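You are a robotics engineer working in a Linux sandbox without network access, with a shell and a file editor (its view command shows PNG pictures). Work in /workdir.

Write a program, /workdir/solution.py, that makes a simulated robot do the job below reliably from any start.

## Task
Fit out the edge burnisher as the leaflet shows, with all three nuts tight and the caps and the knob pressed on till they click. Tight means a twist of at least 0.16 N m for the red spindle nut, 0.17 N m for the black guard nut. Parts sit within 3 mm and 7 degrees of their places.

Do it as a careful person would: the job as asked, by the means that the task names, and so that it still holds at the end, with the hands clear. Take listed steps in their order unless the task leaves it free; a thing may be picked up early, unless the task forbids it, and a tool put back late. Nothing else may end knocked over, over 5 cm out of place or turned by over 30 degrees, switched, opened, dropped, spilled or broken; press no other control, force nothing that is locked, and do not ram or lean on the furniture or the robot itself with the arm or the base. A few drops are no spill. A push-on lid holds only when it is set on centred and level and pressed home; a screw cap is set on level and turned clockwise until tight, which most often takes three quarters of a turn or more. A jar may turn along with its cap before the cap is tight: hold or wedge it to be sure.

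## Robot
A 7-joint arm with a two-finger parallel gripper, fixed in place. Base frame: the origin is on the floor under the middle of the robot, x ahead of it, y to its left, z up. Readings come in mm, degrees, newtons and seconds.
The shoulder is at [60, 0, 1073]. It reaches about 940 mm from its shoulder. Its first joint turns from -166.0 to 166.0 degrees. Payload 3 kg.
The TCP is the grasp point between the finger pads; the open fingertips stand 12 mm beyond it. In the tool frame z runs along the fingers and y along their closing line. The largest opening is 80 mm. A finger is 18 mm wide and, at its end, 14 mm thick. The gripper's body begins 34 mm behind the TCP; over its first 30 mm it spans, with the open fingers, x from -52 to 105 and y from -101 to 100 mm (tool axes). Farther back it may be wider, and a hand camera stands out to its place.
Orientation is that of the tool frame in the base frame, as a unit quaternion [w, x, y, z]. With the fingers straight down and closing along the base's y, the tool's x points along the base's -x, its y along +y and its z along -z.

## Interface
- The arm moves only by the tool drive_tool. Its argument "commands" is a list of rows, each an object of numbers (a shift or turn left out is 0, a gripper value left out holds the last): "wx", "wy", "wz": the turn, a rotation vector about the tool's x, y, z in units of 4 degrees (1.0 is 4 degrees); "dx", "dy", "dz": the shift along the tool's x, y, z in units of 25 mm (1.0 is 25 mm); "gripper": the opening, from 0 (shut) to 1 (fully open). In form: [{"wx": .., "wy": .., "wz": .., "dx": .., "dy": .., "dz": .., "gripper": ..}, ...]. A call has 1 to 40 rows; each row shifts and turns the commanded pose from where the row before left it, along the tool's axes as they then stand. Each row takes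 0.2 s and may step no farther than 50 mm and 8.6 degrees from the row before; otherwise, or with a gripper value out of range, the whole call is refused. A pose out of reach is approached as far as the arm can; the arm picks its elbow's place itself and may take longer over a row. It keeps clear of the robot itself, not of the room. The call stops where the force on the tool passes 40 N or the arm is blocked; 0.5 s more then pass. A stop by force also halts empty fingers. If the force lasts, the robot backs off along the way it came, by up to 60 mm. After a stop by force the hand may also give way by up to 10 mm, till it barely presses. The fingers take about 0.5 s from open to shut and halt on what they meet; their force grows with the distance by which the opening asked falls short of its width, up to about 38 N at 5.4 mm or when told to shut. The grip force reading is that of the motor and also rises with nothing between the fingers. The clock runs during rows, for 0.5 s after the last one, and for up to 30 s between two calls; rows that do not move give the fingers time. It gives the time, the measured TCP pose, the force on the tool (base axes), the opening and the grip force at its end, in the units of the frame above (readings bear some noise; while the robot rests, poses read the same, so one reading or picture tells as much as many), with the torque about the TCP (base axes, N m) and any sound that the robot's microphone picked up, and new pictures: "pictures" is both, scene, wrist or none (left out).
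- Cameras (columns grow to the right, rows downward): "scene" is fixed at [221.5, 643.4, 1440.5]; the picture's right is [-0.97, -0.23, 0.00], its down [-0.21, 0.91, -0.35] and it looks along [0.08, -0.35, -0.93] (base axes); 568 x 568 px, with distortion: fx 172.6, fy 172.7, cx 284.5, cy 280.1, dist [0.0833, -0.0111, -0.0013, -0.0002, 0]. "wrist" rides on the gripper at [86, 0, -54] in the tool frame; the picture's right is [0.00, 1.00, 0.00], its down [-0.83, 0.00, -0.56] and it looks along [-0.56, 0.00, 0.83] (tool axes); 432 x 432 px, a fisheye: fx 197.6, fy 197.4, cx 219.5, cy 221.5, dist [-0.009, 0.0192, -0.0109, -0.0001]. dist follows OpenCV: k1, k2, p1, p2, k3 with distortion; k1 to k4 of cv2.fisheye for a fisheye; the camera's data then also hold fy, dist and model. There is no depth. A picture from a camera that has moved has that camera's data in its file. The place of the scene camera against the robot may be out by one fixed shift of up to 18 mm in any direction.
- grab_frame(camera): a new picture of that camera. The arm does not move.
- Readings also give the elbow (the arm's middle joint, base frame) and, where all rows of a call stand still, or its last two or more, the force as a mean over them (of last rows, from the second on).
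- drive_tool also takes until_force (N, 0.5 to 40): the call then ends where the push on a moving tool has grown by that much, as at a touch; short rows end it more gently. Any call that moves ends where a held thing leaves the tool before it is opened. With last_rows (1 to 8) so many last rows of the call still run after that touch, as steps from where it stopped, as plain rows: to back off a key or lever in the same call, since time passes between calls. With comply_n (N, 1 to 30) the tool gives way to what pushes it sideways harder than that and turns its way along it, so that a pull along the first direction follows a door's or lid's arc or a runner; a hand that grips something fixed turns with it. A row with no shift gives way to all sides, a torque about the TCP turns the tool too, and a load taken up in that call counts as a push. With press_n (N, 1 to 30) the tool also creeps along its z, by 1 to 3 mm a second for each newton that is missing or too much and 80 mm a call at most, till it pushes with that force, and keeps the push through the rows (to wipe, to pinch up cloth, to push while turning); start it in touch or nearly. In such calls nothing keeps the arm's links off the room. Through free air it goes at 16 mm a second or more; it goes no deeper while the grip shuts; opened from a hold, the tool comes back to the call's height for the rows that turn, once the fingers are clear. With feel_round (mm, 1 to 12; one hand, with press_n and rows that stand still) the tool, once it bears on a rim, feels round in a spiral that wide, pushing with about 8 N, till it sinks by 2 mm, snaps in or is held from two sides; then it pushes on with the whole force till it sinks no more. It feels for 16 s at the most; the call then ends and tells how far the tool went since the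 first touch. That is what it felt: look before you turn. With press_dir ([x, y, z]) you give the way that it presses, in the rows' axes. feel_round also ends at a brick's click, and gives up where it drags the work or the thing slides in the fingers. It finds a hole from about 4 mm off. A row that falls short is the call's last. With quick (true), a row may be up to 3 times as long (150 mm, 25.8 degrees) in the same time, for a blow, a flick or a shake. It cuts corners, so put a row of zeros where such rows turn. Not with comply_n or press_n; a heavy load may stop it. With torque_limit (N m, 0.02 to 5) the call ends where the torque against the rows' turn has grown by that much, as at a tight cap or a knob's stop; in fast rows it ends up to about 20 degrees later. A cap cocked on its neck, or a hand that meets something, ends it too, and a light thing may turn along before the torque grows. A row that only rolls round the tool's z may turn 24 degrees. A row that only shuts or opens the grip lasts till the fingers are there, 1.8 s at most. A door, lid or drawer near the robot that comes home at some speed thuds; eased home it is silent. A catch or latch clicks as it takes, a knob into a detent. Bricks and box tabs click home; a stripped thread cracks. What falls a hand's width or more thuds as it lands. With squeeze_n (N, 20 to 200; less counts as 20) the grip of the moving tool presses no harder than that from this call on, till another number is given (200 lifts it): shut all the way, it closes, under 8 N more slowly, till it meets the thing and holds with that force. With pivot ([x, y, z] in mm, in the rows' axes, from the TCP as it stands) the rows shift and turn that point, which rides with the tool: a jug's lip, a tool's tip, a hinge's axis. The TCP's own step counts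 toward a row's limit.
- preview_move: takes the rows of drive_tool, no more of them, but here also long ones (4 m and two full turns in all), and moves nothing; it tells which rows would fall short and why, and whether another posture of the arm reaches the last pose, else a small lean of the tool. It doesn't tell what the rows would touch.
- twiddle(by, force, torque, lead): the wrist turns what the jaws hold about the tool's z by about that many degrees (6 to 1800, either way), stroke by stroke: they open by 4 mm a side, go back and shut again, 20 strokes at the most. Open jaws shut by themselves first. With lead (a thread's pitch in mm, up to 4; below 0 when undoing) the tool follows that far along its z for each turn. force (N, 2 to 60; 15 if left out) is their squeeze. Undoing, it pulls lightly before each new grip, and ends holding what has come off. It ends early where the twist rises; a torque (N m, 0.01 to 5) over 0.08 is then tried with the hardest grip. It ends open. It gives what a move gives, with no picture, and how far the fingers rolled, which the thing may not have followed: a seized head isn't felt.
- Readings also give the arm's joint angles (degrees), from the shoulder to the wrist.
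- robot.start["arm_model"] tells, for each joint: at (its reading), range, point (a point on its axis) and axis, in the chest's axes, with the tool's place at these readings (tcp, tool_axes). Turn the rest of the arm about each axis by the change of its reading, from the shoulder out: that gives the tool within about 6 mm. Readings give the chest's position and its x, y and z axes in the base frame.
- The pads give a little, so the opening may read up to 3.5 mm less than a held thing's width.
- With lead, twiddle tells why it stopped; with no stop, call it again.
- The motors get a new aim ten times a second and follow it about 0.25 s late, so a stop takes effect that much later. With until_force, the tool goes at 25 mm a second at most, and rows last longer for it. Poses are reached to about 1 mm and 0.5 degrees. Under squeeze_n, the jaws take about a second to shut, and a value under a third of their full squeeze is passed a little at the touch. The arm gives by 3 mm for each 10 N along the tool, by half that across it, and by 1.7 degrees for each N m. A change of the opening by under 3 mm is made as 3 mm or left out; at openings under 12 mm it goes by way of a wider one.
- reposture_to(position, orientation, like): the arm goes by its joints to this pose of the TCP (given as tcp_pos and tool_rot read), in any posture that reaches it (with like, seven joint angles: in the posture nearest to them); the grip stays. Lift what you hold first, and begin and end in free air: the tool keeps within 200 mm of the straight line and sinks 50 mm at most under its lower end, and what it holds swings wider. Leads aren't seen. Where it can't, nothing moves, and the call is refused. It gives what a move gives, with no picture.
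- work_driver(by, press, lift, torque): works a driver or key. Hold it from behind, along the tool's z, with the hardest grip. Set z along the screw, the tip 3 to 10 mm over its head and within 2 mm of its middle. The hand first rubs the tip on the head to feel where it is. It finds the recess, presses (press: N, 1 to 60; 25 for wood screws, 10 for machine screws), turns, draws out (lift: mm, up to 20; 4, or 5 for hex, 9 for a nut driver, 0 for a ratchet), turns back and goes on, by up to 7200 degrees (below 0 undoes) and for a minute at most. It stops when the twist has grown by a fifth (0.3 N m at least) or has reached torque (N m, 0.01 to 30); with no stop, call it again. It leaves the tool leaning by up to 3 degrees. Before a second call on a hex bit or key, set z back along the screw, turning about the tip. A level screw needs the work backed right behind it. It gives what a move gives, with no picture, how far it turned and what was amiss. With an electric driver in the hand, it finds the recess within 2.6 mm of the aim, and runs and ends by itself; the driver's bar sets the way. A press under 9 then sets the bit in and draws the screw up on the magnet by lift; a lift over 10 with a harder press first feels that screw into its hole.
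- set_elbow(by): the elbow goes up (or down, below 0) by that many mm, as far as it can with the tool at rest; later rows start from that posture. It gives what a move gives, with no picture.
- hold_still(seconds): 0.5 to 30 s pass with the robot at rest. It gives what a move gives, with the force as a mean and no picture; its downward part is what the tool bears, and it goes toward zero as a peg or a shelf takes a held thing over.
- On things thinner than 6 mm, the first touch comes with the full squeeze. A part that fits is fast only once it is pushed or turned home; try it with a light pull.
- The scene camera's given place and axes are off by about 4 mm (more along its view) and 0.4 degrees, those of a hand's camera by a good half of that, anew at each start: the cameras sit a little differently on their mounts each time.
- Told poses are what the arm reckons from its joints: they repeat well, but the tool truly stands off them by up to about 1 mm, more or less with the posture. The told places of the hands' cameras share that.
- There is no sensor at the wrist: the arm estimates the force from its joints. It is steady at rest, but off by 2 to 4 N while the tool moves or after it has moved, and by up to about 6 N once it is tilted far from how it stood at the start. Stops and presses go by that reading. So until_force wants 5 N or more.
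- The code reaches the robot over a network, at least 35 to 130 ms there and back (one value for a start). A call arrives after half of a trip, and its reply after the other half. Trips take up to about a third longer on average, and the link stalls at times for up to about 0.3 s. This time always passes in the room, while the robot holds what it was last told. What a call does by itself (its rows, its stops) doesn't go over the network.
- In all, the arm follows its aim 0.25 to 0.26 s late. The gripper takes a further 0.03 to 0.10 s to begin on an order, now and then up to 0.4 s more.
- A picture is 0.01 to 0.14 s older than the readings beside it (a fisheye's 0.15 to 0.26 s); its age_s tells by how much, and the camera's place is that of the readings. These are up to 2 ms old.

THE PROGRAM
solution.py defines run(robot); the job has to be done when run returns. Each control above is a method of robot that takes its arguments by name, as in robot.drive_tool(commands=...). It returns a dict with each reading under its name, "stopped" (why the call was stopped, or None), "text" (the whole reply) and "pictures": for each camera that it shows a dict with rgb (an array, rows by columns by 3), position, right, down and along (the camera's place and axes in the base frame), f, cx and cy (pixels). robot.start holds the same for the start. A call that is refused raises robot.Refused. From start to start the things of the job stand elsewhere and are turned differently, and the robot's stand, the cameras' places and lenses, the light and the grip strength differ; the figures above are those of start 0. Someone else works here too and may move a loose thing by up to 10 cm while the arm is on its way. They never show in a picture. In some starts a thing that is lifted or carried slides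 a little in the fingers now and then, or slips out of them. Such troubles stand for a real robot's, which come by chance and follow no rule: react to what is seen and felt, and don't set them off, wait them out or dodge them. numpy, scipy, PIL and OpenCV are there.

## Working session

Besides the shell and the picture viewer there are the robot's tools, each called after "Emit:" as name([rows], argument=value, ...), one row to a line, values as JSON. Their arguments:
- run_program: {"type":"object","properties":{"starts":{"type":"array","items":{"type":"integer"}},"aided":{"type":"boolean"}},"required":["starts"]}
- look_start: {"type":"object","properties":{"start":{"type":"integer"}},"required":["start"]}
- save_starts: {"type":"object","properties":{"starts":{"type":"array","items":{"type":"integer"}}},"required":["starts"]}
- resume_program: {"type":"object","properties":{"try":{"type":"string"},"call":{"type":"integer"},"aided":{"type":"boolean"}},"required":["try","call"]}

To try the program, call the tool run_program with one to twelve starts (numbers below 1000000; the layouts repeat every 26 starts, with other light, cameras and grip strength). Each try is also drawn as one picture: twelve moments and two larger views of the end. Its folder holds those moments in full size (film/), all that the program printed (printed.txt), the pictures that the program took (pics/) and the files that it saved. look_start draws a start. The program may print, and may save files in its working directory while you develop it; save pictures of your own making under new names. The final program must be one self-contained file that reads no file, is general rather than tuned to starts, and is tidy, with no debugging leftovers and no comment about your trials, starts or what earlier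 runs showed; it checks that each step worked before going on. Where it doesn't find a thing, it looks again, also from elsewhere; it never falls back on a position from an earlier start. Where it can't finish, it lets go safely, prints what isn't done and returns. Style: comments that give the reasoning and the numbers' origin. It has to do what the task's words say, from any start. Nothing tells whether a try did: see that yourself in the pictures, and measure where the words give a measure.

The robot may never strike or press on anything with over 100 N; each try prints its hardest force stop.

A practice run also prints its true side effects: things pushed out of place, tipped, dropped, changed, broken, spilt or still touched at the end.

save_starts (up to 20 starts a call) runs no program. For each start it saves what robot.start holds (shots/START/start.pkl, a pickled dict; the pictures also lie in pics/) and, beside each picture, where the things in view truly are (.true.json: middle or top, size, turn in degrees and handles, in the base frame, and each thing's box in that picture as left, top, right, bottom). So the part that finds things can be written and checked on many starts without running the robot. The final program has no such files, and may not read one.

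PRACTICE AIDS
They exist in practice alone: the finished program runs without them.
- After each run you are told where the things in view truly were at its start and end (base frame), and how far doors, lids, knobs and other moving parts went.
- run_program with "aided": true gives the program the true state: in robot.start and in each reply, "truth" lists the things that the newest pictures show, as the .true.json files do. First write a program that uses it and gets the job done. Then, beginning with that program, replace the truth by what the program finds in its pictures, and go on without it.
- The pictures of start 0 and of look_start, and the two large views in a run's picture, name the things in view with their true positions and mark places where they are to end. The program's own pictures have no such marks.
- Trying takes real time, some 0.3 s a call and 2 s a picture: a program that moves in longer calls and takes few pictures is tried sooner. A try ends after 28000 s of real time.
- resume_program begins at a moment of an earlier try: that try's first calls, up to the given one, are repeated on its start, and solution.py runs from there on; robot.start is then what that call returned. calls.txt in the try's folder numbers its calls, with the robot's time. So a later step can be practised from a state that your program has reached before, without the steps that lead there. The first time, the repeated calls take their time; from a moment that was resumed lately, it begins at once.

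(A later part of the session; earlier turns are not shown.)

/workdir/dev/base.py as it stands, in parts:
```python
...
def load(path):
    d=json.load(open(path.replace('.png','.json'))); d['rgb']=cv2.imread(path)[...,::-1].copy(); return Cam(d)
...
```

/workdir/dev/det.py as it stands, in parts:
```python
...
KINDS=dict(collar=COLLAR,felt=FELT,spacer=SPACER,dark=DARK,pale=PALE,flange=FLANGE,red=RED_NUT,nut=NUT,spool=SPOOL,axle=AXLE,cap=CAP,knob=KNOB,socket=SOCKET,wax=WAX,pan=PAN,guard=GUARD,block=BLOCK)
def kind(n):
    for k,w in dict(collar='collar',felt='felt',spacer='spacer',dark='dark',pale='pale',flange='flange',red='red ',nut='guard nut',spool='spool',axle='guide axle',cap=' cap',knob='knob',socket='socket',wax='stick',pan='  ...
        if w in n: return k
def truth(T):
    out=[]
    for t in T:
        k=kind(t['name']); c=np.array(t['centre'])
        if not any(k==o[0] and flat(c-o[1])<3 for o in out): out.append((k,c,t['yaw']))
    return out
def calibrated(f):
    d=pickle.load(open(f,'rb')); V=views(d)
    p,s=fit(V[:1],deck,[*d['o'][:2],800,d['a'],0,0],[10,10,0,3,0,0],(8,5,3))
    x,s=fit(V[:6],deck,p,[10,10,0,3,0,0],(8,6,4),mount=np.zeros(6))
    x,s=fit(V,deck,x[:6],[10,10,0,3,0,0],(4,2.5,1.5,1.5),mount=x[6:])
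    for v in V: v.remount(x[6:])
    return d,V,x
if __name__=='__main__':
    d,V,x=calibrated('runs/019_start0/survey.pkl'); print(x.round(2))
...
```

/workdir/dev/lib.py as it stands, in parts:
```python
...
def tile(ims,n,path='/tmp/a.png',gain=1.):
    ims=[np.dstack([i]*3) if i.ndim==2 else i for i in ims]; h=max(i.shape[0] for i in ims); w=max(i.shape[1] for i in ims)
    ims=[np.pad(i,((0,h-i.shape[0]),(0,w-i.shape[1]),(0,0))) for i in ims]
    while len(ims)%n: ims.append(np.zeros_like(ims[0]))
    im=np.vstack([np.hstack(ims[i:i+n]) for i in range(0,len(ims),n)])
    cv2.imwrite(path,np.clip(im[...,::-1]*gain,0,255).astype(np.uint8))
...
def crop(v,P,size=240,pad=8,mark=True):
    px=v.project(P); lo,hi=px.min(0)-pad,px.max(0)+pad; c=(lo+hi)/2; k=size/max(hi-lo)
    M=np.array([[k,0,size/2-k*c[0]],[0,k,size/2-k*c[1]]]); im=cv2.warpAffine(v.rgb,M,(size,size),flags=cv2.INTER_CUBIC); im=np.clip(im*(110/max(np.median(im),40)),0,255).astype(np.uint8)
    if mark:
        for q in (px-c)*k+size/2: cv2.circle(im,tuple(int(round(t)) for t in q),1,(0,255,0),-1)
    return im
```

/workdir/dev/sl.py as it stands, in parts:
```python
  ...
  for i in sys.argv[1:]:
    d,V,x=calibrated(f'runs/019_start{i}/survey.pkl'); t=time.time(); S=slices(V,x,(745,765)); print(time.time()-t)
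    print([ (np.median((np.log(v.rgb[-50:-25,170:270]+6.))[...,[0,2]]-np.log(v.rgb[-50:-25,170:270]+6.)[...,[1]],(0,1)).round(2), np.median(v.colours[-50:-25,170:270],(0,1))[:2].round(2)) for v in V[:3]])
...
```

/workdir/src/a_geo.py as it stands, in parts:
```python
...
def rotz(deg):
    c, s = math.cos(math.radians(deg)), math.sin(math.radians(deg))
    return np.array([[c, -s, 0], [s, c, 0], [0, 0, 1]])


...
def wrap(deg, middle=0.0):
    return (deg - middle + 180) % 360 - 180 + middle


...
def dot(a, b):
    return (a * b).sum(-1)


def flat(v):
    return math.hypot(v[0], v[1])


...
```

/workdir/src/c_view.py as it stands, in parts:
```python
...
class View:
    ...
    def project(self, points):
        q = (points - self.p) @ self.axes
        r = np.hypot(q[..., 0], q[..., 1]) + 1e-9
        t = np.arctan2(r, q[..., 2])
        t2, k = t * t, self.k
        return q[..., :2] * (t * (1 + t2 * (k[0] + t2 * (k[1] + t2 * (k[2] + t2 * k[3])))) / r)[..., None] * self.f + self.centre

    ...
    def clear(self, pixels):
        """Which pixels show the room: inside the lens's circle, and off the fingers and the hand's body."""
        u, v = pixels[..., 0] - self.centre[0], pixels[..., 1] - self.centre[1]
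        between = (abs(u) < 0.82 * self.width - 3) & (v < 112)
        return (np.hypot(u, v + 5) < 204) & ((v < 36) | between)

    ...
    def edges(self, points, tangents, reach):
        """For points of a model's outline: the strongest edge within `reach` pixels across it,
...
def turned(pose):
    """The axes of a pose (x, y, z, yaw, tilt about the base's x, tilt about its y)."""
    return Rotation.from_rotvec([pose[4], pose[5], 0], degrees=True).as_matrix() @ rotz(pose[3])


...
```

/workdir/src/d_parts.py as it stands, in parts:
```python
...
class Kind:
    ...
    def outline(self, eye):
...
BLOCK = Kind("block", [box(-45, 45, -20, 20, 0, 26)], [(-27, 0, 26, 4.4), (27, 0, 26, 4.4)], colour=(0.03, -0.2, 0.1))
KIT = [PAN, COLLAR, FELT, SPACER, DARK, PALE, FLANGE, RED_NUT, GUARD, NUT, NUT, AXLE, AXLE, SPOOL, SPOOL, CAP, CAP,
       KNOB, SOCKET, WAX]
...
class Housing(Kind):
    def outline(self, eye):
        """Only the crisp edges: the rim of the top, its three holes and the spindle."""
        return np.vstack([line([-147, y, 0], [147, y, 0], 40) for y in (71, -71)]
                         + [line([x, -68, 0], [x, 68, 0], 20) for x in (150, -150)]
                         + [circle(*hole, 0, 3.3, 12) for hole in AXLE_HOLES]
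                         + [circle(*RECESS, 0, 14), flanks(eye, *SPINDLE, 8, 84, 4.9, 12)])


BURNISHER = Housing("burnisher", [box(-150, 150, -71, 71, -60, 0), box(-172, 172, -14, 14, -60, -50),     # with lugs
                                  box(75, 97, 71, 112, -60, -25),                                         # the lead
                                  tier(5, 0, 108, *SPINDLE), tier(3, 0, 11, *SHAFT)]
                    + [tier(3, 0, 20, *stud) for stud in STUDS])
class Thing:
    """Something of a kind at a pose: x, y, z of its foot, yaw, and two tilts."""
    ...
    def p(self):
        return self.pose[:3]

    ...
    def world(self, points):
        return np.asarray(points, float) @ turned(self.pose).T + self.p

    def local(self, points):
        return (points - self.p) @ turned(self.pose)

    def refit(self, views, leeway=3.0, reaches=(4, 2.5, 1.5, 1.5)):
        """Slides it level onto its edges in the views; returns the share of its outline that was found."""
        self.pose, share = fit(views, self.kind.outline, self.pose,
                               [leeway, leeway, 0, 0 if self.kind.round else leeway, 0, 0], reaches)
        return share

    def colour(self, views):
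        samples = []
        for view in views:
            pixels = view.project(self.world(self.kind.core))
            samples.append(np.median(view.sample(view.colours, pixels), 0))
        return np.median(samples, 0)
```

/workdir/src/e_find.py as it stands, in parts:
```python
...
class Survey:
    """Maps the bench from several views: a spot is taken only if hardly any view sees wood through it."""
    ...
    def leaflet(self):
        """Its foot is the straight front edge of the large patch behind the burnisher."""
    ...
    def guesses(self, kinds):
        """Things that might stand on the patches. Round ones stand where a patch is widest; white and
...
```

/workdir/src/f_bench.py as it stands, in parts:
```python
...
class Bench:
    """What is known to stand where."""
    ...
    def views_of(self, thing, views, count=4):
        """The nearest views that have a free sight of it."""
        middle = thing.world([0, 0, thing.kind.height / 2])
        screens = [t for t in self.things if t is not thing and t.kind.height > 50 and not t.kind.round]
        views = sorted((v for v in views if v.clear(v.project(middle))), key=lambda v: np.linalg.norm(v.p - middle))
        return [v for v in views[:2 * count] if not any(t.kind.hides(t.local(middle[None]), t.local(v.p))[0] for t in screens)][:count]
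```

Emit:
run_program(starts=[1,4,7,8,10,11,12,13,14,15], aided=true)

```text
start 1: the program ran to its end; ended at 44 s after 34 calls; force stops 0; side effects: none; picture: runs/020_start1/film.png
truly, at the start (base frame, mm): steel drive collar middle [453.0, 457.0, 745.0], turned -10.0 degrees; white felt wheel middle [387.0, 356.0, 748.0], turned 62.0 degrees; brass wheel spacer middle [414.0, 635.0, 745.0], turned 96.0 degrees; dark wide-groove wheel middle [379.0, 559.0, 751.0], turned -151.0 degrees; pale three-groove wheel middle [429.0, 767.0, 751.0], turned -160.0 degrees; black top flange middle [645.0, 429.0, 744.0], turned 49.0 degrees; grey dust pan middle [528.0, 624.0, 757.0], turned -12.0 degrees; yellow guard middle [733.0, -18.0, 786.0], turned -127.0 degrees; steel guide axle middle [340.0, 274.0, 773.0], turned 93.0 degrees; white guide spool middle [603.0, -161.0, 756.0], turned 15.0 degrees; steel guide axle middle [471.0, -116.0, 773.0], turned -104.0 degrees; white guide spool middle [432.0, 50.0, 756.0], turned -121.0 degrees; brass wax socket middle [626.0, -77.0, 758.0], turned 126.0 degrees; orange wax stick middle [341.0, 77.0, 766.0], turned 45.0 degrees; red spindle nut middle [700.0, 577.0, 747.0], turned 95.0 degrees; blue axle cap middle [615.0, 47.0, 746.0], turned -43.0 degrees
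truly, at the end (base frame, mm): steel drive collar middle [453.0, 457.0, 745.0], turned -10.0 degrees; white felt wheel middle [387.0, 356.0, 748.0], turned 62.0 degrees; brass wheel spacer middle [414.0, 635.0, 745.0], turned 96.0 degrees; dark wide-groove wheel middle [379.0, 559.0, 751.0], turned -151.0 degrees; pale three-groove wheel middle [429.0, 767.0, 751.0], turned -160.0 degrees; black top flange middle [645.0, 429.0, 744.0], turned 49.0 degrees; grey dust pan middle [528.0, 624.0, 757.0], turned -12.0 degrees; yellow guard middle [733.0, -18.0, 786.0], turned -127.0 degrees; steel guide axle middle [340.0, 274.0, 773.0], turned 93.0 degrees; white guide spool middle [603.0, -161.0, 756.0], turned 15.0 degrees; steel guide axle middle [471.0, -116.0, 773.0], turned -104.0 degrees; white guide spool middle [432.0, 50.0, 756.0], turned -121.0 degrees; brass wax socket middle [626.0, -77.0, 758.0], turned 126.0 degrees; orange wax stick middle [341.0, 77.0, 766.0], turned 45.0 degrees; red spindle nut middle [700.0, 577.0, 747.0], turned 95.0 degrees; black guard nut middle [737.0, 164.0, 747.0], turned -7.0 degrees
[-25, -31, -21, -16, -8, -4, 4, -12, -31, 3, 9, 16, 17, 18, 20, 21]

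start 4: the program ran to its end; ended at 48 s after 35 calls; force stops 0; side effects: none; picture: runs/020_start4/film.png
truly, at the start (base frame, mm): steel drive collar middle [468.0, 160.0, 745.0], turned -151.0 degrees; white felt wheel middle [460.0, 370.0, 748.0], turned 122.0 degrees; brass wheel spacer middle [515.0, 484.0, 745.0], turned 173.0 degrees; dark wide-groove wheel middle [646.0, 342.0, 751.0], turned 169.0 degrees; pale three-groove wheel middle [560.0, 333.0, 751.0], turned 27.0 degrees; black top flange middle [464.0, -18.0, 744.0], turned 124.0 degrees; grey dust pan middle [736.0, 458.0, 757.0], turned -73.0 degrees; yellow guard middle [756.0, -199.0, 786.0], turned 173.0 degrees; steel guide axle middle [397.0, -357.0, 773.0], turned 135.0 degrees; white guide spool middle [767.0, 86.0, 756.0], turned 48.0 degrees; steel guide axle middle [548.0, -257.0, 773.0], turned 150.0 degrees; white guide spool middle [726.0, -71.0, 756.0], turned 125.0 degrees; brass wax socket middle [419.0, 231.0, 758.0], turned 57.0 degrees; orange wax stick middle [556.0, -385.0, 766.0], turned 43.0 degrees; red spindle nut middle [784.0, 301.0, 747.0], turned 84.0 degrees; black guard nut middle [775.0, -135.0, 747.0], turned -135.0 degrees
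truly, at the end (base frame, mm): steel drive collar middle [468.0, 160.0, 745.0], turned -151.0 degrees; white felt wheel middle [460.0, 370.0, 748.0], turned 122.0 degrees; brass wheel spacer middle [515.0, 484.0, 745.0], turned 173.0 degrees; dark wide-groove wheel middle [646.0, 342.0, 751.0], turned 169.0 degrees; pale three-groove wheel middle [560.0, 333.0, 751.0], turned 27.0 degrees; black top flange middle [464.0, -18.0, 744.0], turned 124.0 degrees; grey dust pan middle [736.0, 458.0, 757.0], turned -73.0 degrees; yellow guard middle [756.0, -199.0, 786.0], turned 173.0 degrees; white guide spool middle [767.0, 86.0, 756.0], turned 48.0 degrees; steel guide axle middle [548.0, -257.0, 773.0], turned 150.0 degrees; white guide spool middle [726.0, -71.0, 756.0], turned 125.0 degrees; brass wax socket middle [419.0, 231.0, 758.0], turned 57.0 degrees; orange wax stick middle [556.0, -385.0, 766.0], turned 43.0 degrees; red spindle nut middle [784.0, 301.0, 747.0], turned 84.0 degrees; black guard nut middle [775.0, -135.0, 747.0], turned -135.0 degrees; blue axle cap middle [488.0, -93.0, 746.0], turned -129.0 degrees
[-26, -30, -21, -13, -6, -2, 7, -11, -24, 2, 6, 12, 14, 15, 21, -4]

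start 7: the program ran to its end; ended at 45 s after 35 calls; force stops 0; side effects: none; picture: runs/020_start7/film.png
truly, at the start (base frame, mm): steel drive collar middle [462.0, 241.0, 745.0], turned 5.0 degrees; white felt wheel middle [40.0, 717.0, 748.0], turned 162.0 degrees; brass wheel spacer middle [179.0, 472.0, 745.0], turned -117.0 degrees; dark wide-groove wheel middle [450.0, 699.0, 751.0], turned -92.0 degrees; pale three-groove wheel middle [140.0, 697.0, 751.0], turned 169.0 degrees; black top flange middle [343.0, 726.0, 744.0], turned 94.0 degrees; grey dust pan middle [202.0, 553.0, 757.0], turned 42.0 degrees; yellow guard middle [690.0, 441.0, 786.0], turned 163.0 degrees; steel guide axle middle [600.0, 225.0, 780.0], turned -152.0 degrees; white guide spool middle [568.0, 143.0, 756.0], turned 77.0 degrees; steel guide axle middle [833.0, 317.0, 773.0], turned -15.0 degrees; white guide spool middle [502.0, 287.0, 756.0], turned -56.0 degrees; brass wax socket middle [257.0, 382.0, 758.0], turned -59.0 degrees; orange wax stick middle [691.0, 310.0, 766.0], turned -54.0 degrees; red spindle nut middle [567.0, 541.0, 747.0], turned 68.0 degrees; blue axle cap middle [770.0, 164.0, 746.0], turned 170.0 degrees
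truly, at the end (base frame, mm): steel drive collar middle [462.0, 241.0, 745.0], turned 5.0 degrees; white felt wheel middle [40.0, 717.0, 748.0], turned 162.0 degrees; brass wheel spacer middle [179.0, 472.0, 745.0], turned -117.0 degrees; dark wide-groove wheel middle [450.0, 699.0, 751.0], turned -92.0 degrees; pale three-groove wheel middle [140.0, 697.0, 751.0], turned 169.0 degrees; black top flange middle [343.0, 726.0, 744.0], turned 94.0 degrees; grey dust pan middle [202.0, 553.0, 757.0], turned 42.0 degrees; yellow guard middle [690.0, 441.0, 786.0], turned 163.0 degrees; steel guide axle middle [600.0, 225.0, 780.0], turned -152.0 degrees; white guide spool middle [568.0, 143.0, 756.0], turned 77.0 degrees; steel guide axle middle [833.0, 317.0, 773.0], turned -15.0 degrees; white guide spool middle [502.0, 287.0, 756.0], turned -56.0 degrees; brass wax socket middle [257.0, 382.0, 758.0], turned -59.0 degrees; orange wax stick middle [691.0, 310.0, 766.0], turned -54.0 degrees; red spindle nut middle [567.0, 541.0, 747.0], turned 68.0 degrees; blue axle cap middle [770.0, 164.0, 746.0], turned 170.0 degrees
[17, 7, 17, 27, 38, 49, 0, -12, -24, 3, 6, 9, 12, 14, 18, 16]

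start 8: the program ran to its end; ended at 43 s after 33 calls; force stops 0; side effects: none; picture: runs/020_start8/film.png
truly, at the start (base frame, mm): steel drive collar middle [56.0, 486.0, 745.0], turned -146.0 degrees; white felt wheel middle [-1.0, 624.0, 748.0], turned 162.0 degrees; brass wheel spacer middle [142.0, 777.0, 745.0], turned 151.0 degrees; dark wide-groove wheel middle [150.0, 633.0, 751.0], turned 65.0 degrees; pale three-groove wheel middle [238.0, 506.0, 751.0], turned -19.0 degrees; black top flange middle [280.0, 335.0, 744.0], turned -138.0 degrees; grey dust pan middle [384.0, 668.0, 757.0], turned 33.0 degrees; yellow guard middle [711.0, -27.0, 786.0], turned -56.0 degrees; steel guide axle middle [346.0, 336.0, 773.0], turned 77.0 degrees; white guide spool middle [615.0, 454.0, 756.0], turned 28.0 degrees; steel guide axle middle [789.0, 264.0, 773.0], turned -135.0 degrees; white guide spool middle [363.0, 253.0, 756.0], turned 38.0 degrees; brass wax socket middle [703.0, 260.0, 758.0], turned -151.0 degrees; orange wax stick middle [607.0, 306.0, 766.0], turned -21.0 degrees; red spindle nut middle [232.0, 404.0, 747.0], turned -149.0 degrees; blue axle cap middle [801.0, 191.0, 746.0], turned 151.0 degrees
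truly, at the end (base frame, mm): steel drive collar middle [56.0, 486.0, 745.0], turned -146.0 degrees; white felt wheel middle [-1.0, 624.0, 748.0], turned 162.0 degrees; brass wheel spacer middle [142.0, 777.0, 745.0], turned 151.0 degrees; dark wide-groove wheel middle [150.0, 633.0, 751.0], turned 65.0 degrees; pale three-groove wheel middle [238.0, 506.0, 751.0], turned -19.0 degrees; black top flange middle [280.0, 335.0, 744.0], turned -138.0 degrees; grey dust pan middle [384.0, 668.0, 757.0], turned 33.0 degrees; yellow guard middle [711.0, -27.0, 786.0], turned -56.0 degrees; steel guide axle middle [346.0, 336.0, 773.0], turned 77.0 degrees; white guide spool middle [615.0, 454.0, 756.0], turned 28.0 degrees; steel guide axle middle [789.0, 264.0, 773.0], turned -135.0 degrees; white guide spool middle [363.0, 253.0, 756.0], turned 38.0 degrees; brass wax socket middle [703.0, 260.0, 758.0], turned -151.0 degrees; orange wax stick middle [607.0, 306.0, 766.0], turned -21.0 degrees; red spindle nut middle [232.0, 404.0, 747.0], turned -149.0 degrees; blue axle cap middle [801.0, 191.0, 746.0], turned 151.0 degrees
[-15, -20, -12, -3, 0, 9, 11, -3, -11, -5, -4, 0, 5, 7, 12, 6]

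start 10: the program ran to its end; ended at 44 s after 35 calls; force stops 0; side effects: none; picture: runs/020_start10/film.png
truly, at the start (base frame, mm): steel drive collar middle [315.0, 636.0, 745.0], turned -115.0 degrees; white felt wheel middle [8.0, 759.0, 748.0], turned -104.0 degrees; brass wheel spacer middle [201.0, 605.0, 745.0], turned -178.0 degrees; dark wide-groove wheel middle [462.0, 358.0, 751.0], turned -155.0 degrees; pale three-groove wheel middle [380.0, 753.0, 751.0], turned 9.0 degrees; black top flange middle [105.0, 718.0, 744.0], turned -166.0 degrees; grey dust pan middle [247.0, 783.0, 757.0], turned -38.0 degrees; yellow guard middle [884.0, 332.0, 786.0], turned 97.0 degrees; steel guide axle middle [776.0, 267.0, 773.0], turned -146.0 degrees; white guide spool middle [538.0, 158.0, 756.0], turned -90.0 degrees; steel guide axle middle [675.0, 170.0, 773.0], turned 41.0 degrees; white guide spool middle [732.0, 330.0, 756.0], turned 29.0 degrees; brass wax socket middle [598.0, 268.0, 758.0], turned -159.0 degrees; orange wax stick middle [780.0, 13.0, 766.0], turned -150.0 degrees; red spindle nut middle [178.0, 546.0, 747.0], turned 108.0 degrees; blue axle cap middle [398.0, 306.0, 746.0], turned 80.0 degrees
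truly, at the end (base frame, mm): steel drive collar middle [315.0, 636.0, 745.0], turned -115.0 degrees; white felt wheel middle [8.0, 759.0, 748.0], turned -104.0 degrees; brass wheel spacer middle [201.0, 605.0, 745.0], turned -178.0 degrees; dark wide-groove wheel middle [462.0, 358.0, 751.0], turned -155.0 degrees; pale three-groove wheel middle [380.0, 753.0, 751.0], turned 9.0 degrees; black top flange middle [105.0, 718.0, 744.0], turned -166.0 degrees; grey dust pan middle [247.0, 783.0, 757.0], turned -38.0 degrees; yellow guard middle [884.0, 332.0, 786.0], turned 97.0 degrees; steel guide axle middle [776.0, 267.0, 773.0], turned -146.0 degrees; white guide spool middle [538.0, 158.0, 756.0], turned -90.0 degrees; steel guide axle middle [675.0, 170.0, 773.0], turned 41.0 degrees; white guide spool middle [732.0, 330.0, 756.0], turned 29.0 degrees; brass wax socket middle [598.0, 268.0, 758.0], turned -159.0 degrees; orange wax stick middle [780.0, 13.0, 766.0], turned -150.0 degrees; red spindle nut middle [178.0, 546.0, 747.0], turned 108.0 degrees; blue axle cap middle [398.0, 306.0, 746.0], turned 80.0 degrees
[-2, -14, -2, 8, 20, 31, -8, -24, -5, -2, 1, 2, 5, 8, 11, 8]

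start 11: the program ran to its end; ended at 42 s after 33 calls; force stops 0; side effects: none; picture: runs/020_start11/film.png
truly, at the start (base frame, mm): steel drive collar middle [361.0, 367.0, 745.0], turned -8.0 degrees; white felt wheel middle [152.0, 605.0, 748.0], turned 73.0 degrees; brass wheel spacer middle [303.0, 402.0, 745.0], turned 87.0 degrees; dark wide-groove wheel middle [452.0, 686.0, 751.0], turned 174.0 degrees; pale three-groove wheel middle [111.0, 792.0, 751.0], turned -112.0 degrees; black top flange middle [561.0, 541.0, 744.0], turned 45.0 degrees; grey dust pan middle [315.0, 615.0, 757.0], turned 156.0 degrees; yellow guard middle [510.0, 211.0, 786.0], turned -49.0 degrees; steel guide axle middle [616.0, 41.0, 773.0], turned -110.0 degrees; white guide spool middle [435.0, 315.0, 756.0], turned 165.0 degrees; steel guide axle middle [619.0, 221.0, 773.0], turned -53.0 degrees; white guide spool middle [693.0, 389.0, 756.0], turned -155.0 degrees; brass wax socket middle [745.0, 168.0, 758.0], turned -175.0 degrees; orange wax stick middle [805.0, 112.0, 766.0], turned -122.0 degrees; red spindle nut middle [218.0, 557.0, 747.0], turned -59.0 degrees; blue axle cap middle [461.0, 157.0, 746.0], turned 178.0 degrees
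truly, at the end (base frame, mm): steel drive collar middle [361.0, 367.0, 745.0], turned -8.0 degrees; white felt wheel middle [152.0, 605.0, 748.0], turned 73.0 degrees; brass wheel spacer middle [303.0, 402.0, 745.0], turned 87.0 degrees; dark wide-groove wheel middle [452.0, 686.0, 751.0], turned 174.0 degrees; pale three-groove wheel middle [111.0, 792.0, 751.0], turned -112.0 degrees; black top flange middle [561.0, 541.0, 744.0], turned 45.0 degrees; grey dust pan middle [315.0, 615.0, 757.0], turned 156.0 degrees; yellow guard middle [510.0, 211.0, 786.0], turned -49.0 degrees; steel guide axle middle [616.0, 41.0, 773.0], turned -110.0 degrees; white guide spool middle [435.0, 315.0, 756.0], turned 165.0 degrees; steel guide axle middle [619.0, 221.0, 773.0], turned -53.0 degrees; white guide spool middle [693.0, 389.0, 756.0], turned -155.0 degrees; brass wax socket middle [745.0, 168.0, 758.0], turned -175.0 degrees; orange wax stick middle [805.0, 112.0, 766.0], turned -122.0 degrees; red spindle nut middle [218.0, 557.0, 747.0], turned -59.0 degrees; blue axle cap middle [461.0, 157.0, 746.0], turned 178.0 degrees
[-16, -25, -16, -4, 4, 15, 11, -1, -11, -7, -4, -2, 2, 2, 6, 1]

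start 12: the program ran to its end; ended at 44 s after 33 calls; force stops 0; side effects: none; picture: runs/020_start12/film.png
truly, at the start (base frame, mm): steel drive collar middle [581.0, 297.0, 745.0], turned -147.0 degrees; white felt wheel middle [578.0, 148.0, 748.0], turned 92.0 degrees; brass wheel spacer middle [509.0, 281.0, 745.0], turned 136.0 degrees; dark wide-groove wheel middle [747.0, 162.0, 751.0], turned 84.0 degrees; pale three-groove wheel middle [661.0, 394.0, 751.0], turned -59.0 degrees; black top flange middle [542.0, 219.0, 744.0], turned 140.0 degrees; grey dust pan middle [771.0, 253.0, 757.0], turned 93.0 degrees; yellow guard middle [607.0, -512.0, 786.0], turned -23.0 degrees; steel guide axle middle [774.0, -297.0, 773.0], turned -92.0 degrees; white guide spool middle [487.0, -155.0, 756.0], turned -7.0 degrees; steel guide axle middle [514.0, -388.0, 773.0], turned -64.0 degrees; white guide spool middle [746.0, -236.0, 756.0], turned 33.0 degrees; brass wax socket middle [565.0, -54.0, 758.0], turned -8.0 degrees; orange wax stick middle [640.0, -251.0, 766.0], turned 160.0 degrees; red spindle nut middle [819.0, 28.0, 747.0], turned -57.0 degrees; blue axle cap middle [595.0, -185.0, 746.0], turned -44.0 degrees
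truly, at the end (base frame, mm): steel drive collar middle [581.0, 297.0, 745.0], turned -147.0 degrees; white felt wheel middle [578.0, 148.0, 748.0], turned 92.0 degrees; brass wheel spacer middle [509.0, 281.0, 745.0], turned 136.0 degrees; dark wide-groove wheel middle [747.0, 162.0, 751.0], turned 84.0 degrees; pale three-groove wheel middle [661.0, 394.0, 751.0], turned -59.0 degrees; black top flange middle [542.0, 219.0, 744.0], turned 140.0 degrees; grey dust pan middle [771.0, 253.0, 757.0], turned 93.0 degrees; yellow guard middle [607.0, -512.0, 786.0], turned -23.0 degrees; steel guide axle middle [774.0, -297.0, 773.0], turned -92.0 degrees; white guide spool middle [487.0, -155.0, 756.0], turned -7.0 degrees; steel guide axle middle [514.0, -388.0, 773.0], turned -64.0 degrees; white guide spool middle [746.0, -236.0, 756.0], turned 33.0 degrees; brass wax socket middle [565.0, -54.0, 758.0], turned -8.0 degrees; orange wax stick middle [640.0, -251.0, 766.0], turned 160.0 degrees; red spindle nut middle [819.0, 28.0, 747.0], turned -57.0 degrees; blue axle cap middle [595.0, -185.0, 746.0], turned -44.0 degrees
[-28, -37, -26, -14, -3, 7, -5, -15, -19, -16, -13, -10, -9, -6, -3, -10]

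start 13: the program ran to its end; ended at 47 s after 35 calls; force stops 0; side effects: none; picture: runs/020_start13/film.png
truly, at the start (base frame, mm): steel drive collar middle [393.0, 386.0, 745.0], turned -39.0 degrees; white felt wheel middle [395.0, 682.0, 748.0], turned -58.0 degrees; brass wheel spacer middle [344.0, 496.0, 745.0], turned 126.0 degrees; dark wide-groove wheel middle [103.0, 715.0, 751.0], turned -63.0 degrees; pale three-groove wheel middle [175.0, 828.0, 751.0], turned 128.0 degrees; black top flange middle [300.0, 536.0, 744.0], turned 50.0 degrees; grey dust pan middle [186.0, 601.0, 757.0], turned 179.0 degrees; yellow guard middle [820.0, 462.0, 786.0], turned -139.0 degrees; steel guide axle middle [780.0, 306.0, 773.0], turned 130.0 degrees; white guide spool middle [432.0, 345.0, 756.0], turned -107.0 degrees; steel guide axle middle [544.0, 332.0, 773.0], turned 173.0 degrees; white guide spool middle [643.0, 95.0, 756.0], turned -143.0 degrees; brass wax socket middle [578.0, 185.0, 758.0], turned -154.0 degrees; orange wax stick middle [649.0, 235.0, 766.0], turned -173.0 degrees; red spindle nut middle [320.0, 399.0, 747.0], turned 168.0 degrees; blue axle cap middle [674.0, 27.0, 746.0], turned -78.0 degrees
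truly, at the end (base frame, mm): steel drive collar middle [393.0, 386.0, 745.0], turned -39.0 degrees; white felt wheel middle [395.0, 682.0, 748.0], turned -58.0 degrees; brass wheel spacer middle [344.0, 496.0, 745.0], turned 126.0 degrees; dark wide-groove wheel middle [103.0, 715.0, 751.0], turned -63.0 degrees; pale three-groove wheel middle [175.0, 828.0, 751.0], turned 128.0 degrees; black top flange middle [300.0, 536.0, 744.0], turned 50.0 degrees; grey dust pan middle [186.0, 601.0, 757.0], turned 179.0 degrees; yellow guard middle [820.0, 462.0, 786.0], turned -139.0 degrees; steel guide axle middle [780.0, 306.0, 773.0], turned 130.0 degrees; white guide spool middle [432.0, 345.0, 756.0], turned -107.0 degrees; steel guide axle middle [544.0, 332.0, 773.0], turned 173.0 degrees; white guide spool middle [643.0, 95.0, 756.0], turned -143.0 degrees; brass wax socket middle [578.0, 185.0, 758.0], turned -154.0 degrees; orange wax stick middle [649.0, 235.0, 766.0], turned -173.0 degrees; red spindle nut middle [320.0, 399.0, 747.0], turned 168.0 degrees; blue axle cap middle [674.0, 27.0, 746.0], turned -78.0 degrees
[1, -11, 1, 11, 23, 34, -9, -25, -6, -2, 0, 4, 5, 8, 10, 8]

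start 14: the program ran to its end; ended at 44 s after 34 calls; force stops 0; side effects: none; picture: runs/020_start14/film.png
truly, at the start (base frame, mm): steel drive collar middle [350.0, 266.0, 745.0], turned 180.0 degrees; white felt wheel middle [422.0, 483.0, 748.0], turned -167.0 degrees; brass wheel spacer middle [540.0, 627.0, 745.0], turned 150.0 degrees; dark wide-groove wheel middle [407.0, 398.0, 751.0], turned 88.0 degrees; pale three-groove wheel middle [393.0, 601.0, 751.0], turned 10.0 degrees; black top flange middle [599.0, 586.0, 744.0], turned 30.0 degrees; grey dust pan middle [414.0, 781.0, 757.0], turned -119.0 degrees; yellow guard middle [659.0, -104.0, 786.0], turned 57.0 degrees; steel guide axle middle [666.0, 233.0, 773.0], turned 114.0 degrees; white guide spool middle [467.0, -28.0, 756.0], turned 18.0 degrees; steel guide axle middle [382.0, 199.0, 773.0], turned 154.0 degrees; white guide spool middle [531.0, -61.0, 756.0], turned 138.0 degrees; brass wax socket middle [685.0, 113.0, 758.0], turned -85.0 degrees; orange wax stick middle [417.0, -61.0, 766.0], turned 29.0 degrees; red spindle nut middle [409.0, 317.0, 747.0], turned -159.0 degrees; blue axle cap middle [598.0, 62.0, 746.0], turned -25.0 degrees
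truly, at the end (base frame, mm): steel drive collar middle [350.0, 266.0, 745.0], turned 180.0 degrees; white felt wheel middle [422.0, 483.0, 748.0], turned -167.0 degrees; brass wheel spacer middle [540.0, 627.0, 745.0], turned 150.0 degrees; dark wide-groove wheel middle [407.0, 398.0, 751.0], turned 88.0 degrees; pale three-groove wheel middle [393.0, 601.0, 751.0], turned 10.0 degrees; black top flange middle [599.0, 586.0, 744.0], turned 30.0 degrees; grey dust pan middle [414.0, 781.0, 757.0], turned -119.0 degrees; yellow guard middle [659.0, -104.0, 786.0], turned 57.0 degrees; white guide spool middle [467.0, -28.0, 756.0], turned 18.0 degrees; steel guide axle middle [382.0, 199.0, 773.0], turned 154.0 degrees; white guide spool middle [531.0, -61.0, 756.0], turned 138.0 degrees; brass wax socket middle [685.0, 113.0, 758.0], turned -85.0 degrees; red spindle nut middle [409.0, 317.0, 747.0], turned -159.0 degrees; blue axle cap middle [598.0, 62.0, 746.0], turned -25.0 degrees; black guard nut middle [718.0, 299.0, 747.0], turned -28.0 degrees; blue axle cap middle [435.0, 34.0, 746.0], turned -13.0 degrees
[-24, -33, -23, -14, -2, 6, 2, -14, -33, 2, 8, 11, 13, 14, 16, 16]

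start 15: the program ran to its end; ended at 45 s after 36 calls; force stops 0; side effects: none; picture: runs/020_start15/film.png
truly, at the start (base frame, mm): steel drive collar middle [169.0, 448.0, 745.0], turned 41.0 degrees; white felt wheel middle [414.0, 656.0, 748.0], turned 74.0 degrees; brass wheel spacer middle [364.0, 746.0, 745.0], turned 22.0 degrees; dark wide-groove wheel middle [111.0, 536.0, 751.0], turned 60.0 degrees; pale three-groove wheel middle [285.0, 792.0, 751.0], turned 167.0 degrees; black top flange middle [361.0, 260.0, 744.0], turned -31.0 degrees; grey dust pan middle [217.0, 691.0, 757.0], turned -45.0 degrees; yellow guard middle [824.0, 430.0, 786.0], turned -48.0 degrees; steel guide axle middle [733.0, 264.0, 773.0], turned -27.0 degrees; white guide spool middle [309.0, 288.0, 756.0], turned -92.0 degrees; steel guide axle middle [661.0, 303.0, 773.0], turned 33.0 degrees; white guide spool middle [513.0, 524.0, 756.0], turned 120.0 degrees; brass wax socket middle [609.0, 11.0, 758.0], turned -79.0 degrees; orange wax stick middle [677.0, 371.0, 766.0], turned 87.0 degrees; red spindle nut middle [244.0, 499.0, 747.0], turned -104.0 degrees; blue axle cap middle [482.0, 122.0, 746.0], turned -161.0 degrees
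truly, at the end (base frame, mm): steel drive collar middle [169.0, 448.0, 745.0], turned 41.0 degrees; white felt wheel middle [414.0, 656.0, 748.0], turned 74.0 degrees; brass wheel spacer middle [364.0, 746.0, 745.0], turned 22.0 degrees; dark wide-groove wheel middle [111.0, 536.0, 751.0], turned 60.0 degrees; pale three-groove wheel middle [285.0, 792.0, 751.0], turned 167.0 degrees; black top flange middle [361.0, 260.0, 744.0], turned -31.0 degrees; grey dust pan middle [217.0, 691.0, 757.0], turned -45.0 degrees; yellow guard middle [824.0, 430.0, 786.0], turned -48.0 degrees; steel guide axle middle [733.0, 264.0, 773.0], turned -27.0 degrees; white guide spool middle [309.0, 288.0, 756.0], turned -92.0 degrees; steel guide axle middle [661.0, 303.0, 773.0], turned 33.0 degrees; white guide spool middle [513.0, 524.0, 756.0], turned 120.0 degrees; brass wax socket middle [609.0, 11.0, 758.0], turned -79.0 degrees; orange wax stick middle [677.0, 371.0, 766.0], turned 87.0 degrees; red spindle nut middle [244.0, 499.0, 747.0], turned -104.0 degrees; blue axle cap middle [482.0, 122.0, 746.0], turned -161.0 degrees
[-6, -7, -3, 5, 13, 18, 24, -16, -24, 3, 7, 11, 14, 17, 22, -3]
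```

```bash
cd /workdir; cat > dev/scan.py <<'E'
from det import *
FS=[f'runs/019_start{i}/survey.pkl' for i in (0,2,3,5,6,9)]+sorted(glob.glob('runs/020_start*/survey.pkl'))
NAME={v:k for k,v in KINDS.items()}
def job(f):
    d,V,x=calibrated(f); V=[v for v,e in zip(V,d['V']) if e['tag']!='low']; base=Thing(BURNISHER,x[:3],x[3]); t=time.time()
    S=Survey(V,base); B=Bench(None); B.things=[base]; lf=S.leaflet(); B.things.append(lf); H=[]
    for g in S.guesses(set(KIT)|{BLOCK}):
        W=B.views_of(g,V)
        if not W: continue
        p0=g.p.copy(); s=g.refit(W,4,(5,3,1.5) if g.kind.round else (7,5,3,2,1.5))
        A=turned(g.pose); st=[]
        for v in W:
            sh=g.kind.outline(g.local(v.p)); P=g.world(sh[:,:3]); e,ac,w=v.edges(P,sh[:,3:]@A.T,1.5); st.append((w*(abs(dot(e-v.project(P),ac))<.7))[v.clear(v.project(P))])
        H.append(dict(k=NAME[g.kind],pose=g.pose,share=s,strong=np.concatenate(st).mean(),col=g.colour(W),moved=flat(g.p-p0),n=len(W)))
    return dict(f=f,T=truth(d['T']),H=H,t=time.time()-t,leaf=lf.pose,base=base.pose)
if __name__=='__main__':
    from multiprocessing import Pool
    cv2.setNumThreads(1); R=Pool(2).map(job,FS); pickle.dump(R,open('/tmp/H.pkl','wb'))
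    for r in R: print(r['f'][5:17],round(r['t']),len(r['H']),len(r['T']),((r['leaf'][:3]-r['base'][:3])@rotz(r['base'][3])).round(),round(r['leaf'][3]-r['base'][3]))
E
OMP_NUM_THREADS=1 OPENBLAS_NUM_THREADS=1 python3 dev/scan.py; cat > dev/scan2.py <<'E'
from det import *
R=pickle.load(open('/tmp/H.pkl','rb')); TP=collections.defaultdict(list); FP=collections.defaultdict(list)
for r in R:
    for k,c,y in r['T']:
        if k in('leaflet',None): continue
        m=[h for h in r['H'] if h['k']==k and flat(h['pose'][:2]-c[:2])<3.5 and (KINDS[k].round or abs(wrap(h['pose'][3]-y))<10)]
        if not m: print('MISSED',r['f'][5:17],k,c,[(h['k'],round(flat(h['pose'][:2]-c[:2]),1),round(h['share'],2)) for h in r['H'] if flat(h['pose'][:2]-c[:2])<15]); continue
        h=max(m,key=lambda h:h['share']); TP[k].append([h['share'],h['strong'],*h['col'],flat(h['pose'][:2]-c[:2]),h['moved']])
for k,a in TP.items():
    a=np.array(a); print(k.ljust(7),len(a),*[f'{a[:,i].min():6.2f}{np.median(a[:,i]):6.2f}{a[:,i].max():6.2f} |' for i in range(7)])
E
python3 dev/scan2.py
```

```text
019_start0/s 35 895 17 [ 31. 238. -60.] -5
019_start2/s 32 1122 17 [ 19. 239. -60.] -2
019_start3/s 36 928 17 [ 64. 187. -60.] -2
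019_start5/s 47 1603 17 [ 89. 218. -60.] 10
019_start6/s 25 800 16 [-58. 223. -60.] 2
019_start9/s 34 1071 19 [-26. 243. -60.] 4
020_start1/s 22 615 16 [-113.  233.  -60.] 5
020_start10/ 51 1969 18 [ 72. 225. -60.] 8
020_start11/ 36 1041 16 [-72. 243. -60.] 3
020_start12/ 35 1165 16 [  6. 209. -60.] 12
020_start13/ 55 2071 16 [-25. 195. -60.] 10
020_start14/ 26 626 16 [-104.  252.  -60.] 1
020_start15/ 33 870 17 [-77. 226. -60.] 2
020_start4/s 29 752 17 [ 17. 228. -60.] -1
020_start7/s 32 841 16 [-15. 237. -60.] 4
020_start8/s 30 914 17 [120. 204. -60.] 3
MISSED 020_start11/ pan [315. 615. 757.] [('felt', 10.5, np.float64(0.21)), ('dark', 5.5, np.float64(0.22)), ('block', 5.9, np.float64(0.23)), ('block', 5.9, np.float64(0.23)), ('pan', 4.9, np.float64(0.53)), ('guard', 11.2, np.float64(0.16)), ('guard', 7.2, np.float64(0.15))]
MISSED 020_start12/ pan [771. 253. 757.] [('felt', 8.6, np.float64(0.21)), ('block', 3.6, np.float64(0.25)), ('block', 3.6, np.float64(0.25)), ('pan', 3.6, np.float64(0.52)), ('pan', 3.6, np.float64(0.52)), ('guard', 11.9, np.float64(0.21)), ('guard', 13.3, np.float64(0.19))]
MISSED 020_start15/ spacer [364. 746. 745.] [('flange', 9.6, np.float64(0.24)), ('socket', 4.5, np.float64(0.31)), ('axle', 2.9, np.float64(0.22)), ('red', 6.1, np.float64(0.3)), ('wax', 3.1, np.float64(0.26)), ('spool', 3.7, np.float64(0.25)), ('nut', 10.9, np.float64(0.33)), ('spacer', 6.8, np.float64(0.28)), ('collar', 9.1, np.float64(0.19)), ('knob', 9.4, np.float64(0.3)), ('axle', 8.2, np.float64(0.24))]
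MISSED 020_start7/s axle [600. 225. 780.] [('spool', 5.8, np.float64(0.27))]
collar  16   0.62  0.77  0.89 |   0.43  0.68  0.86 |  -0.13 -0.12 -0.11 |   0.15  0.18  0.19 |   0.06  0.25  0.61 |   0.17  0.90  2.08 |   0.30  1.02  1.87 |
felt    16   0.72  0.80  0.90 |   0.66  0.77  0.89 |  -0.09 -0.09 -0.08 |   0.11  0.12  0.13 |   0.57  0.63  0.80 |   0.13  0.79  2.73 |   0.80  1.79  3.78 |
spacer  15   0.51  0.75  0.88 |   0.47  0.65  0.76 |   0.08  0.12  0.13 |  -0.60 -0.57 -0.51 |  -0.23 -0.12  0.39 |   0.21  0.62  1.69 |   0.10  0.78  1.48 |
dark    16   0.60  0.75  0.87 |   0.51  0.66  0.84 |   0.12  0.25  0.27 |  -0.05 -0.02  0.09 |  -0.65 -0.49 -0.27 |   0.08  0.84  1.39 |   0.23  1.48  3.50 |
pale    16   0.69  0.79  0.89 |   0.47  0.64  0.77 |   0.09  0.11  0.12 |  -0.22 -0.20 -0.16 |   0.03  0.21  0.29 |   0.07  0.74  2.53 |   0.83  2.41  7.89 |
flange  16   0.67  0.73  0.86 |   0.57  0.66  0.83 |  -0.11 -0.10 -0.08 |   0.16  0.18  0.19 |  -0.69 -0.55 -0.29 |   0.36  0.86  1.18 |   0.32  0.79  1.57 |
pan     14   0.34  0.59  0.70 |   0.29  0.54  0.61 |  -0.12 -0.12 -0.11 |   0.16  0.17  0.17 |   0.17  0.30  0.43 |   0.40  1.25  3.47 |   1.11  4.24  8.99 |
guard   16   0.58  0.65  0.71 |   0.45  0.54  0.66 |   0.09  0.11  0.13 |  -1.46 -1.32 -1.12 |  -0.18  0.05  0.25 |   0.13  0.75  1.67 |   0.45  1.73  4.40 |
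axle    31   0.49  0.61  0.82 |   0.28  0.47  0.76 |  -0.12 -0.09 -0.06 |   0.10  0.14  0.16 |  -0.22 -0.10  0.23 |   0.20  0.85  1.56 |   0.34  1.05  2.24 |
spool   32   0.71  0.83  0.90 |   0.66  0.78  0.87 |  -0.10 -0.09 -0.08 |   0.08  0.11  0.13 |   0.08  0.41  0.62 |   0.21  0.81  1.52 |   0.29  1.67  8.67 |
socket  16   0.33  0.46  0.56 |   0.27  0.42  0.54 |   0.15  0.23  0.24 |  -0.93 -0.76 -0.64 |  -0.57 -0.52 -0.22 |   0.23  0.69  2.34 |   0.23  1.17  3.17 |
wax     16   0.65  0.74  0.90 |   0.50  0.63  0.89 |   0.23  0.26  0.28 |  -0.86 -0.82 -0.72 |  -0.32 -0.02  0.28 |   0.48  0.71  2.35 |   0.09  1.43  2.55 |
red     16   0.66  0.79  0.91 |   0.52  0.66  0.85 |   0.73  0.97  1.09 |   0.00  0.07  0.13 |  -0.77 -0.60 -0.33 |   0.21  0.91  2.36 |   0.30  1.11  2.41 |
cap     18   0.48  0.64  0.72 |   0.47  0.63  0.72 |  -0.34 -0.30 -0.24 |   0.77  0.87  0.93 |  -0.62 -0.48 -0.34 |   0.12  0.83  1.49 |   0.42  1.02  1.91 |
nut     10   0.71  0.81  0.89 |   0.59  0.74  0.87 |  -0.12 -0.10 -0.07 |   0.13  0.18  0.19 |  -0.72 -0.57 -0.36 |   0.07  0.80  1.55 |   0.49  1.35  4.85 |
```

```bash
cd /workdir; cat > /tmp/v.py <<'E'
import sys; sys.path.insert(0,'/workdir/dev')
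from scan import *
R=pickle.load(open('/tmp/H.pkl','rb')); ims=[]
for r in R:
    E=[min((h['pose'][:2]-c[:2] for h in r['H'] if h['k']==k and h['share']>.45),key=flat,default=[9,9]) for k,c,y in r['T'] if k]
    print(r['f'][5:17],np.median(E,0).round(1),np.median(abs(E-np.median(E,0)),0).round(1))
for n,k,c in (('11','pan',[315,615]),('12','pan',[771,253]),('15','spacer',[364,746])):
    r=[r for r in R if f'020_start{n}/' in r['f']][0]; d,V,x=calibrated(r['f']); base=Thing(BURNISHER,x[:3],x[3]); B=Bench(None); B.things=[base]; print(x[6:].round(2))
    h=max([h for h in r['H'] if h['k']==k and flat(h['pose'][:2]-c)<15],key=lambda h:h['share']); g=Thing(KINDS[k],h['pose'][:3],h['pose'][3]); print(h,[t for t in r['T'] if t[0]==k])
    for v in B.views_of(g,V): ims.append(crop(v,g.world(g.kind.outline(g.local(v.p))[:,:3]),300,20))
    S=Survey(V,base); q=base.local(g.p); i,j=int((q[1]+300)/2),int((q[0]+700)/2); ims.append(cv2.resize(S.low[i-50:i+50,j-50:j+50][::-1].astype(np.uint8)*255,(300,300)))
tile(ims,5)
E
python3 /tmp/v.py
```

```text
019_start0/s [-0.1 -0.6] [0.3 0.4]
019_start2/s [-0.4  0.3] [0.3 0.3]
019_start3/s [-1.2 -0.2] [0.3 0.5]
019_start5/s [ 0.1 -0. ] [0.3 0.4]
019_start6/s [-0.4  0.6] [0.8 0.3]
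019_start9/s [-0.2  0.2] [0.4 0.2]
020_start1/s [-0.3 -0.7] [0.1 0.3]
020_start10/ [-0.2  0. ] [0.4 0.1]
020_start11/ [0.2 0.4] [0.4 0.4]
020_start12/ [0.5 0.4] [0.4 0.3]
020_start13/ [-0.5 -0.7] [0.4 0.3]
020_start14/ [-1.  -0.2] [0.2 0.4]
020_start15/ [-0.2 -0.9] [0.3 0.2]
020_start4/s [ 1.  -0.2] [0.4 0.4]
020_start7/s [-0.3  0.3] [0.2 0.4]
020_start8/s [-0.5  0.7] [0.3 0.2]
[-0.78  3.52 -0.69  0.13  0.02  0.03]
{'k': 'pan', 'pose': array([316.87928299, 619.57236057, 740.        , 155.6500737 ,
         0.        ,   0.        ]), 'share': np.float64(0.5267665952890792), 'strong': np.float32(0.46771833), 'col': array([-0.11719091,  0.16634348,  0.30529982], dtype=float32), 'moved': 3.2340343151438846, 'n': 4} [('pan', array([315., 615., 757.]), 156.0)]
[-0.17  1.93  0.79 -0.12  0.21 -0.09]
{'k': 'pan', 'pose': array([774.62324363, 253.06663291, 740.        ,  92.80382447,
         0.        ,   0.        ]), 'share': np.float64(0.5247933884297521), 'strong': np.float32(0.45316416), 'col': array([-0.11561871,  0.16795197,  0.39646727], dtype=float32), 'moved': 1.338342479759952, 'n': 4} [('pan', array([771., 253., 757.]), 93.0)]
[ 1.52  2.14 -3.05 -0.38  0.15 -0.43]
{'k': 'spacer', 'pose': array([363.9373823 , 752.78832009, 740.        , -45.02141355,
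         0.        ,   0.        ]), 'share': np.float64(0.2796208530805687), 'strong': np.float32(0.23471855), 'col': array([ 0.13152608, -0.5717431 , -0.11865504], dtype=float32), 'moved': 6.146888243156974, 'n': 4} [('spacer', array([364., 746., 745.]), 22.0)]
```

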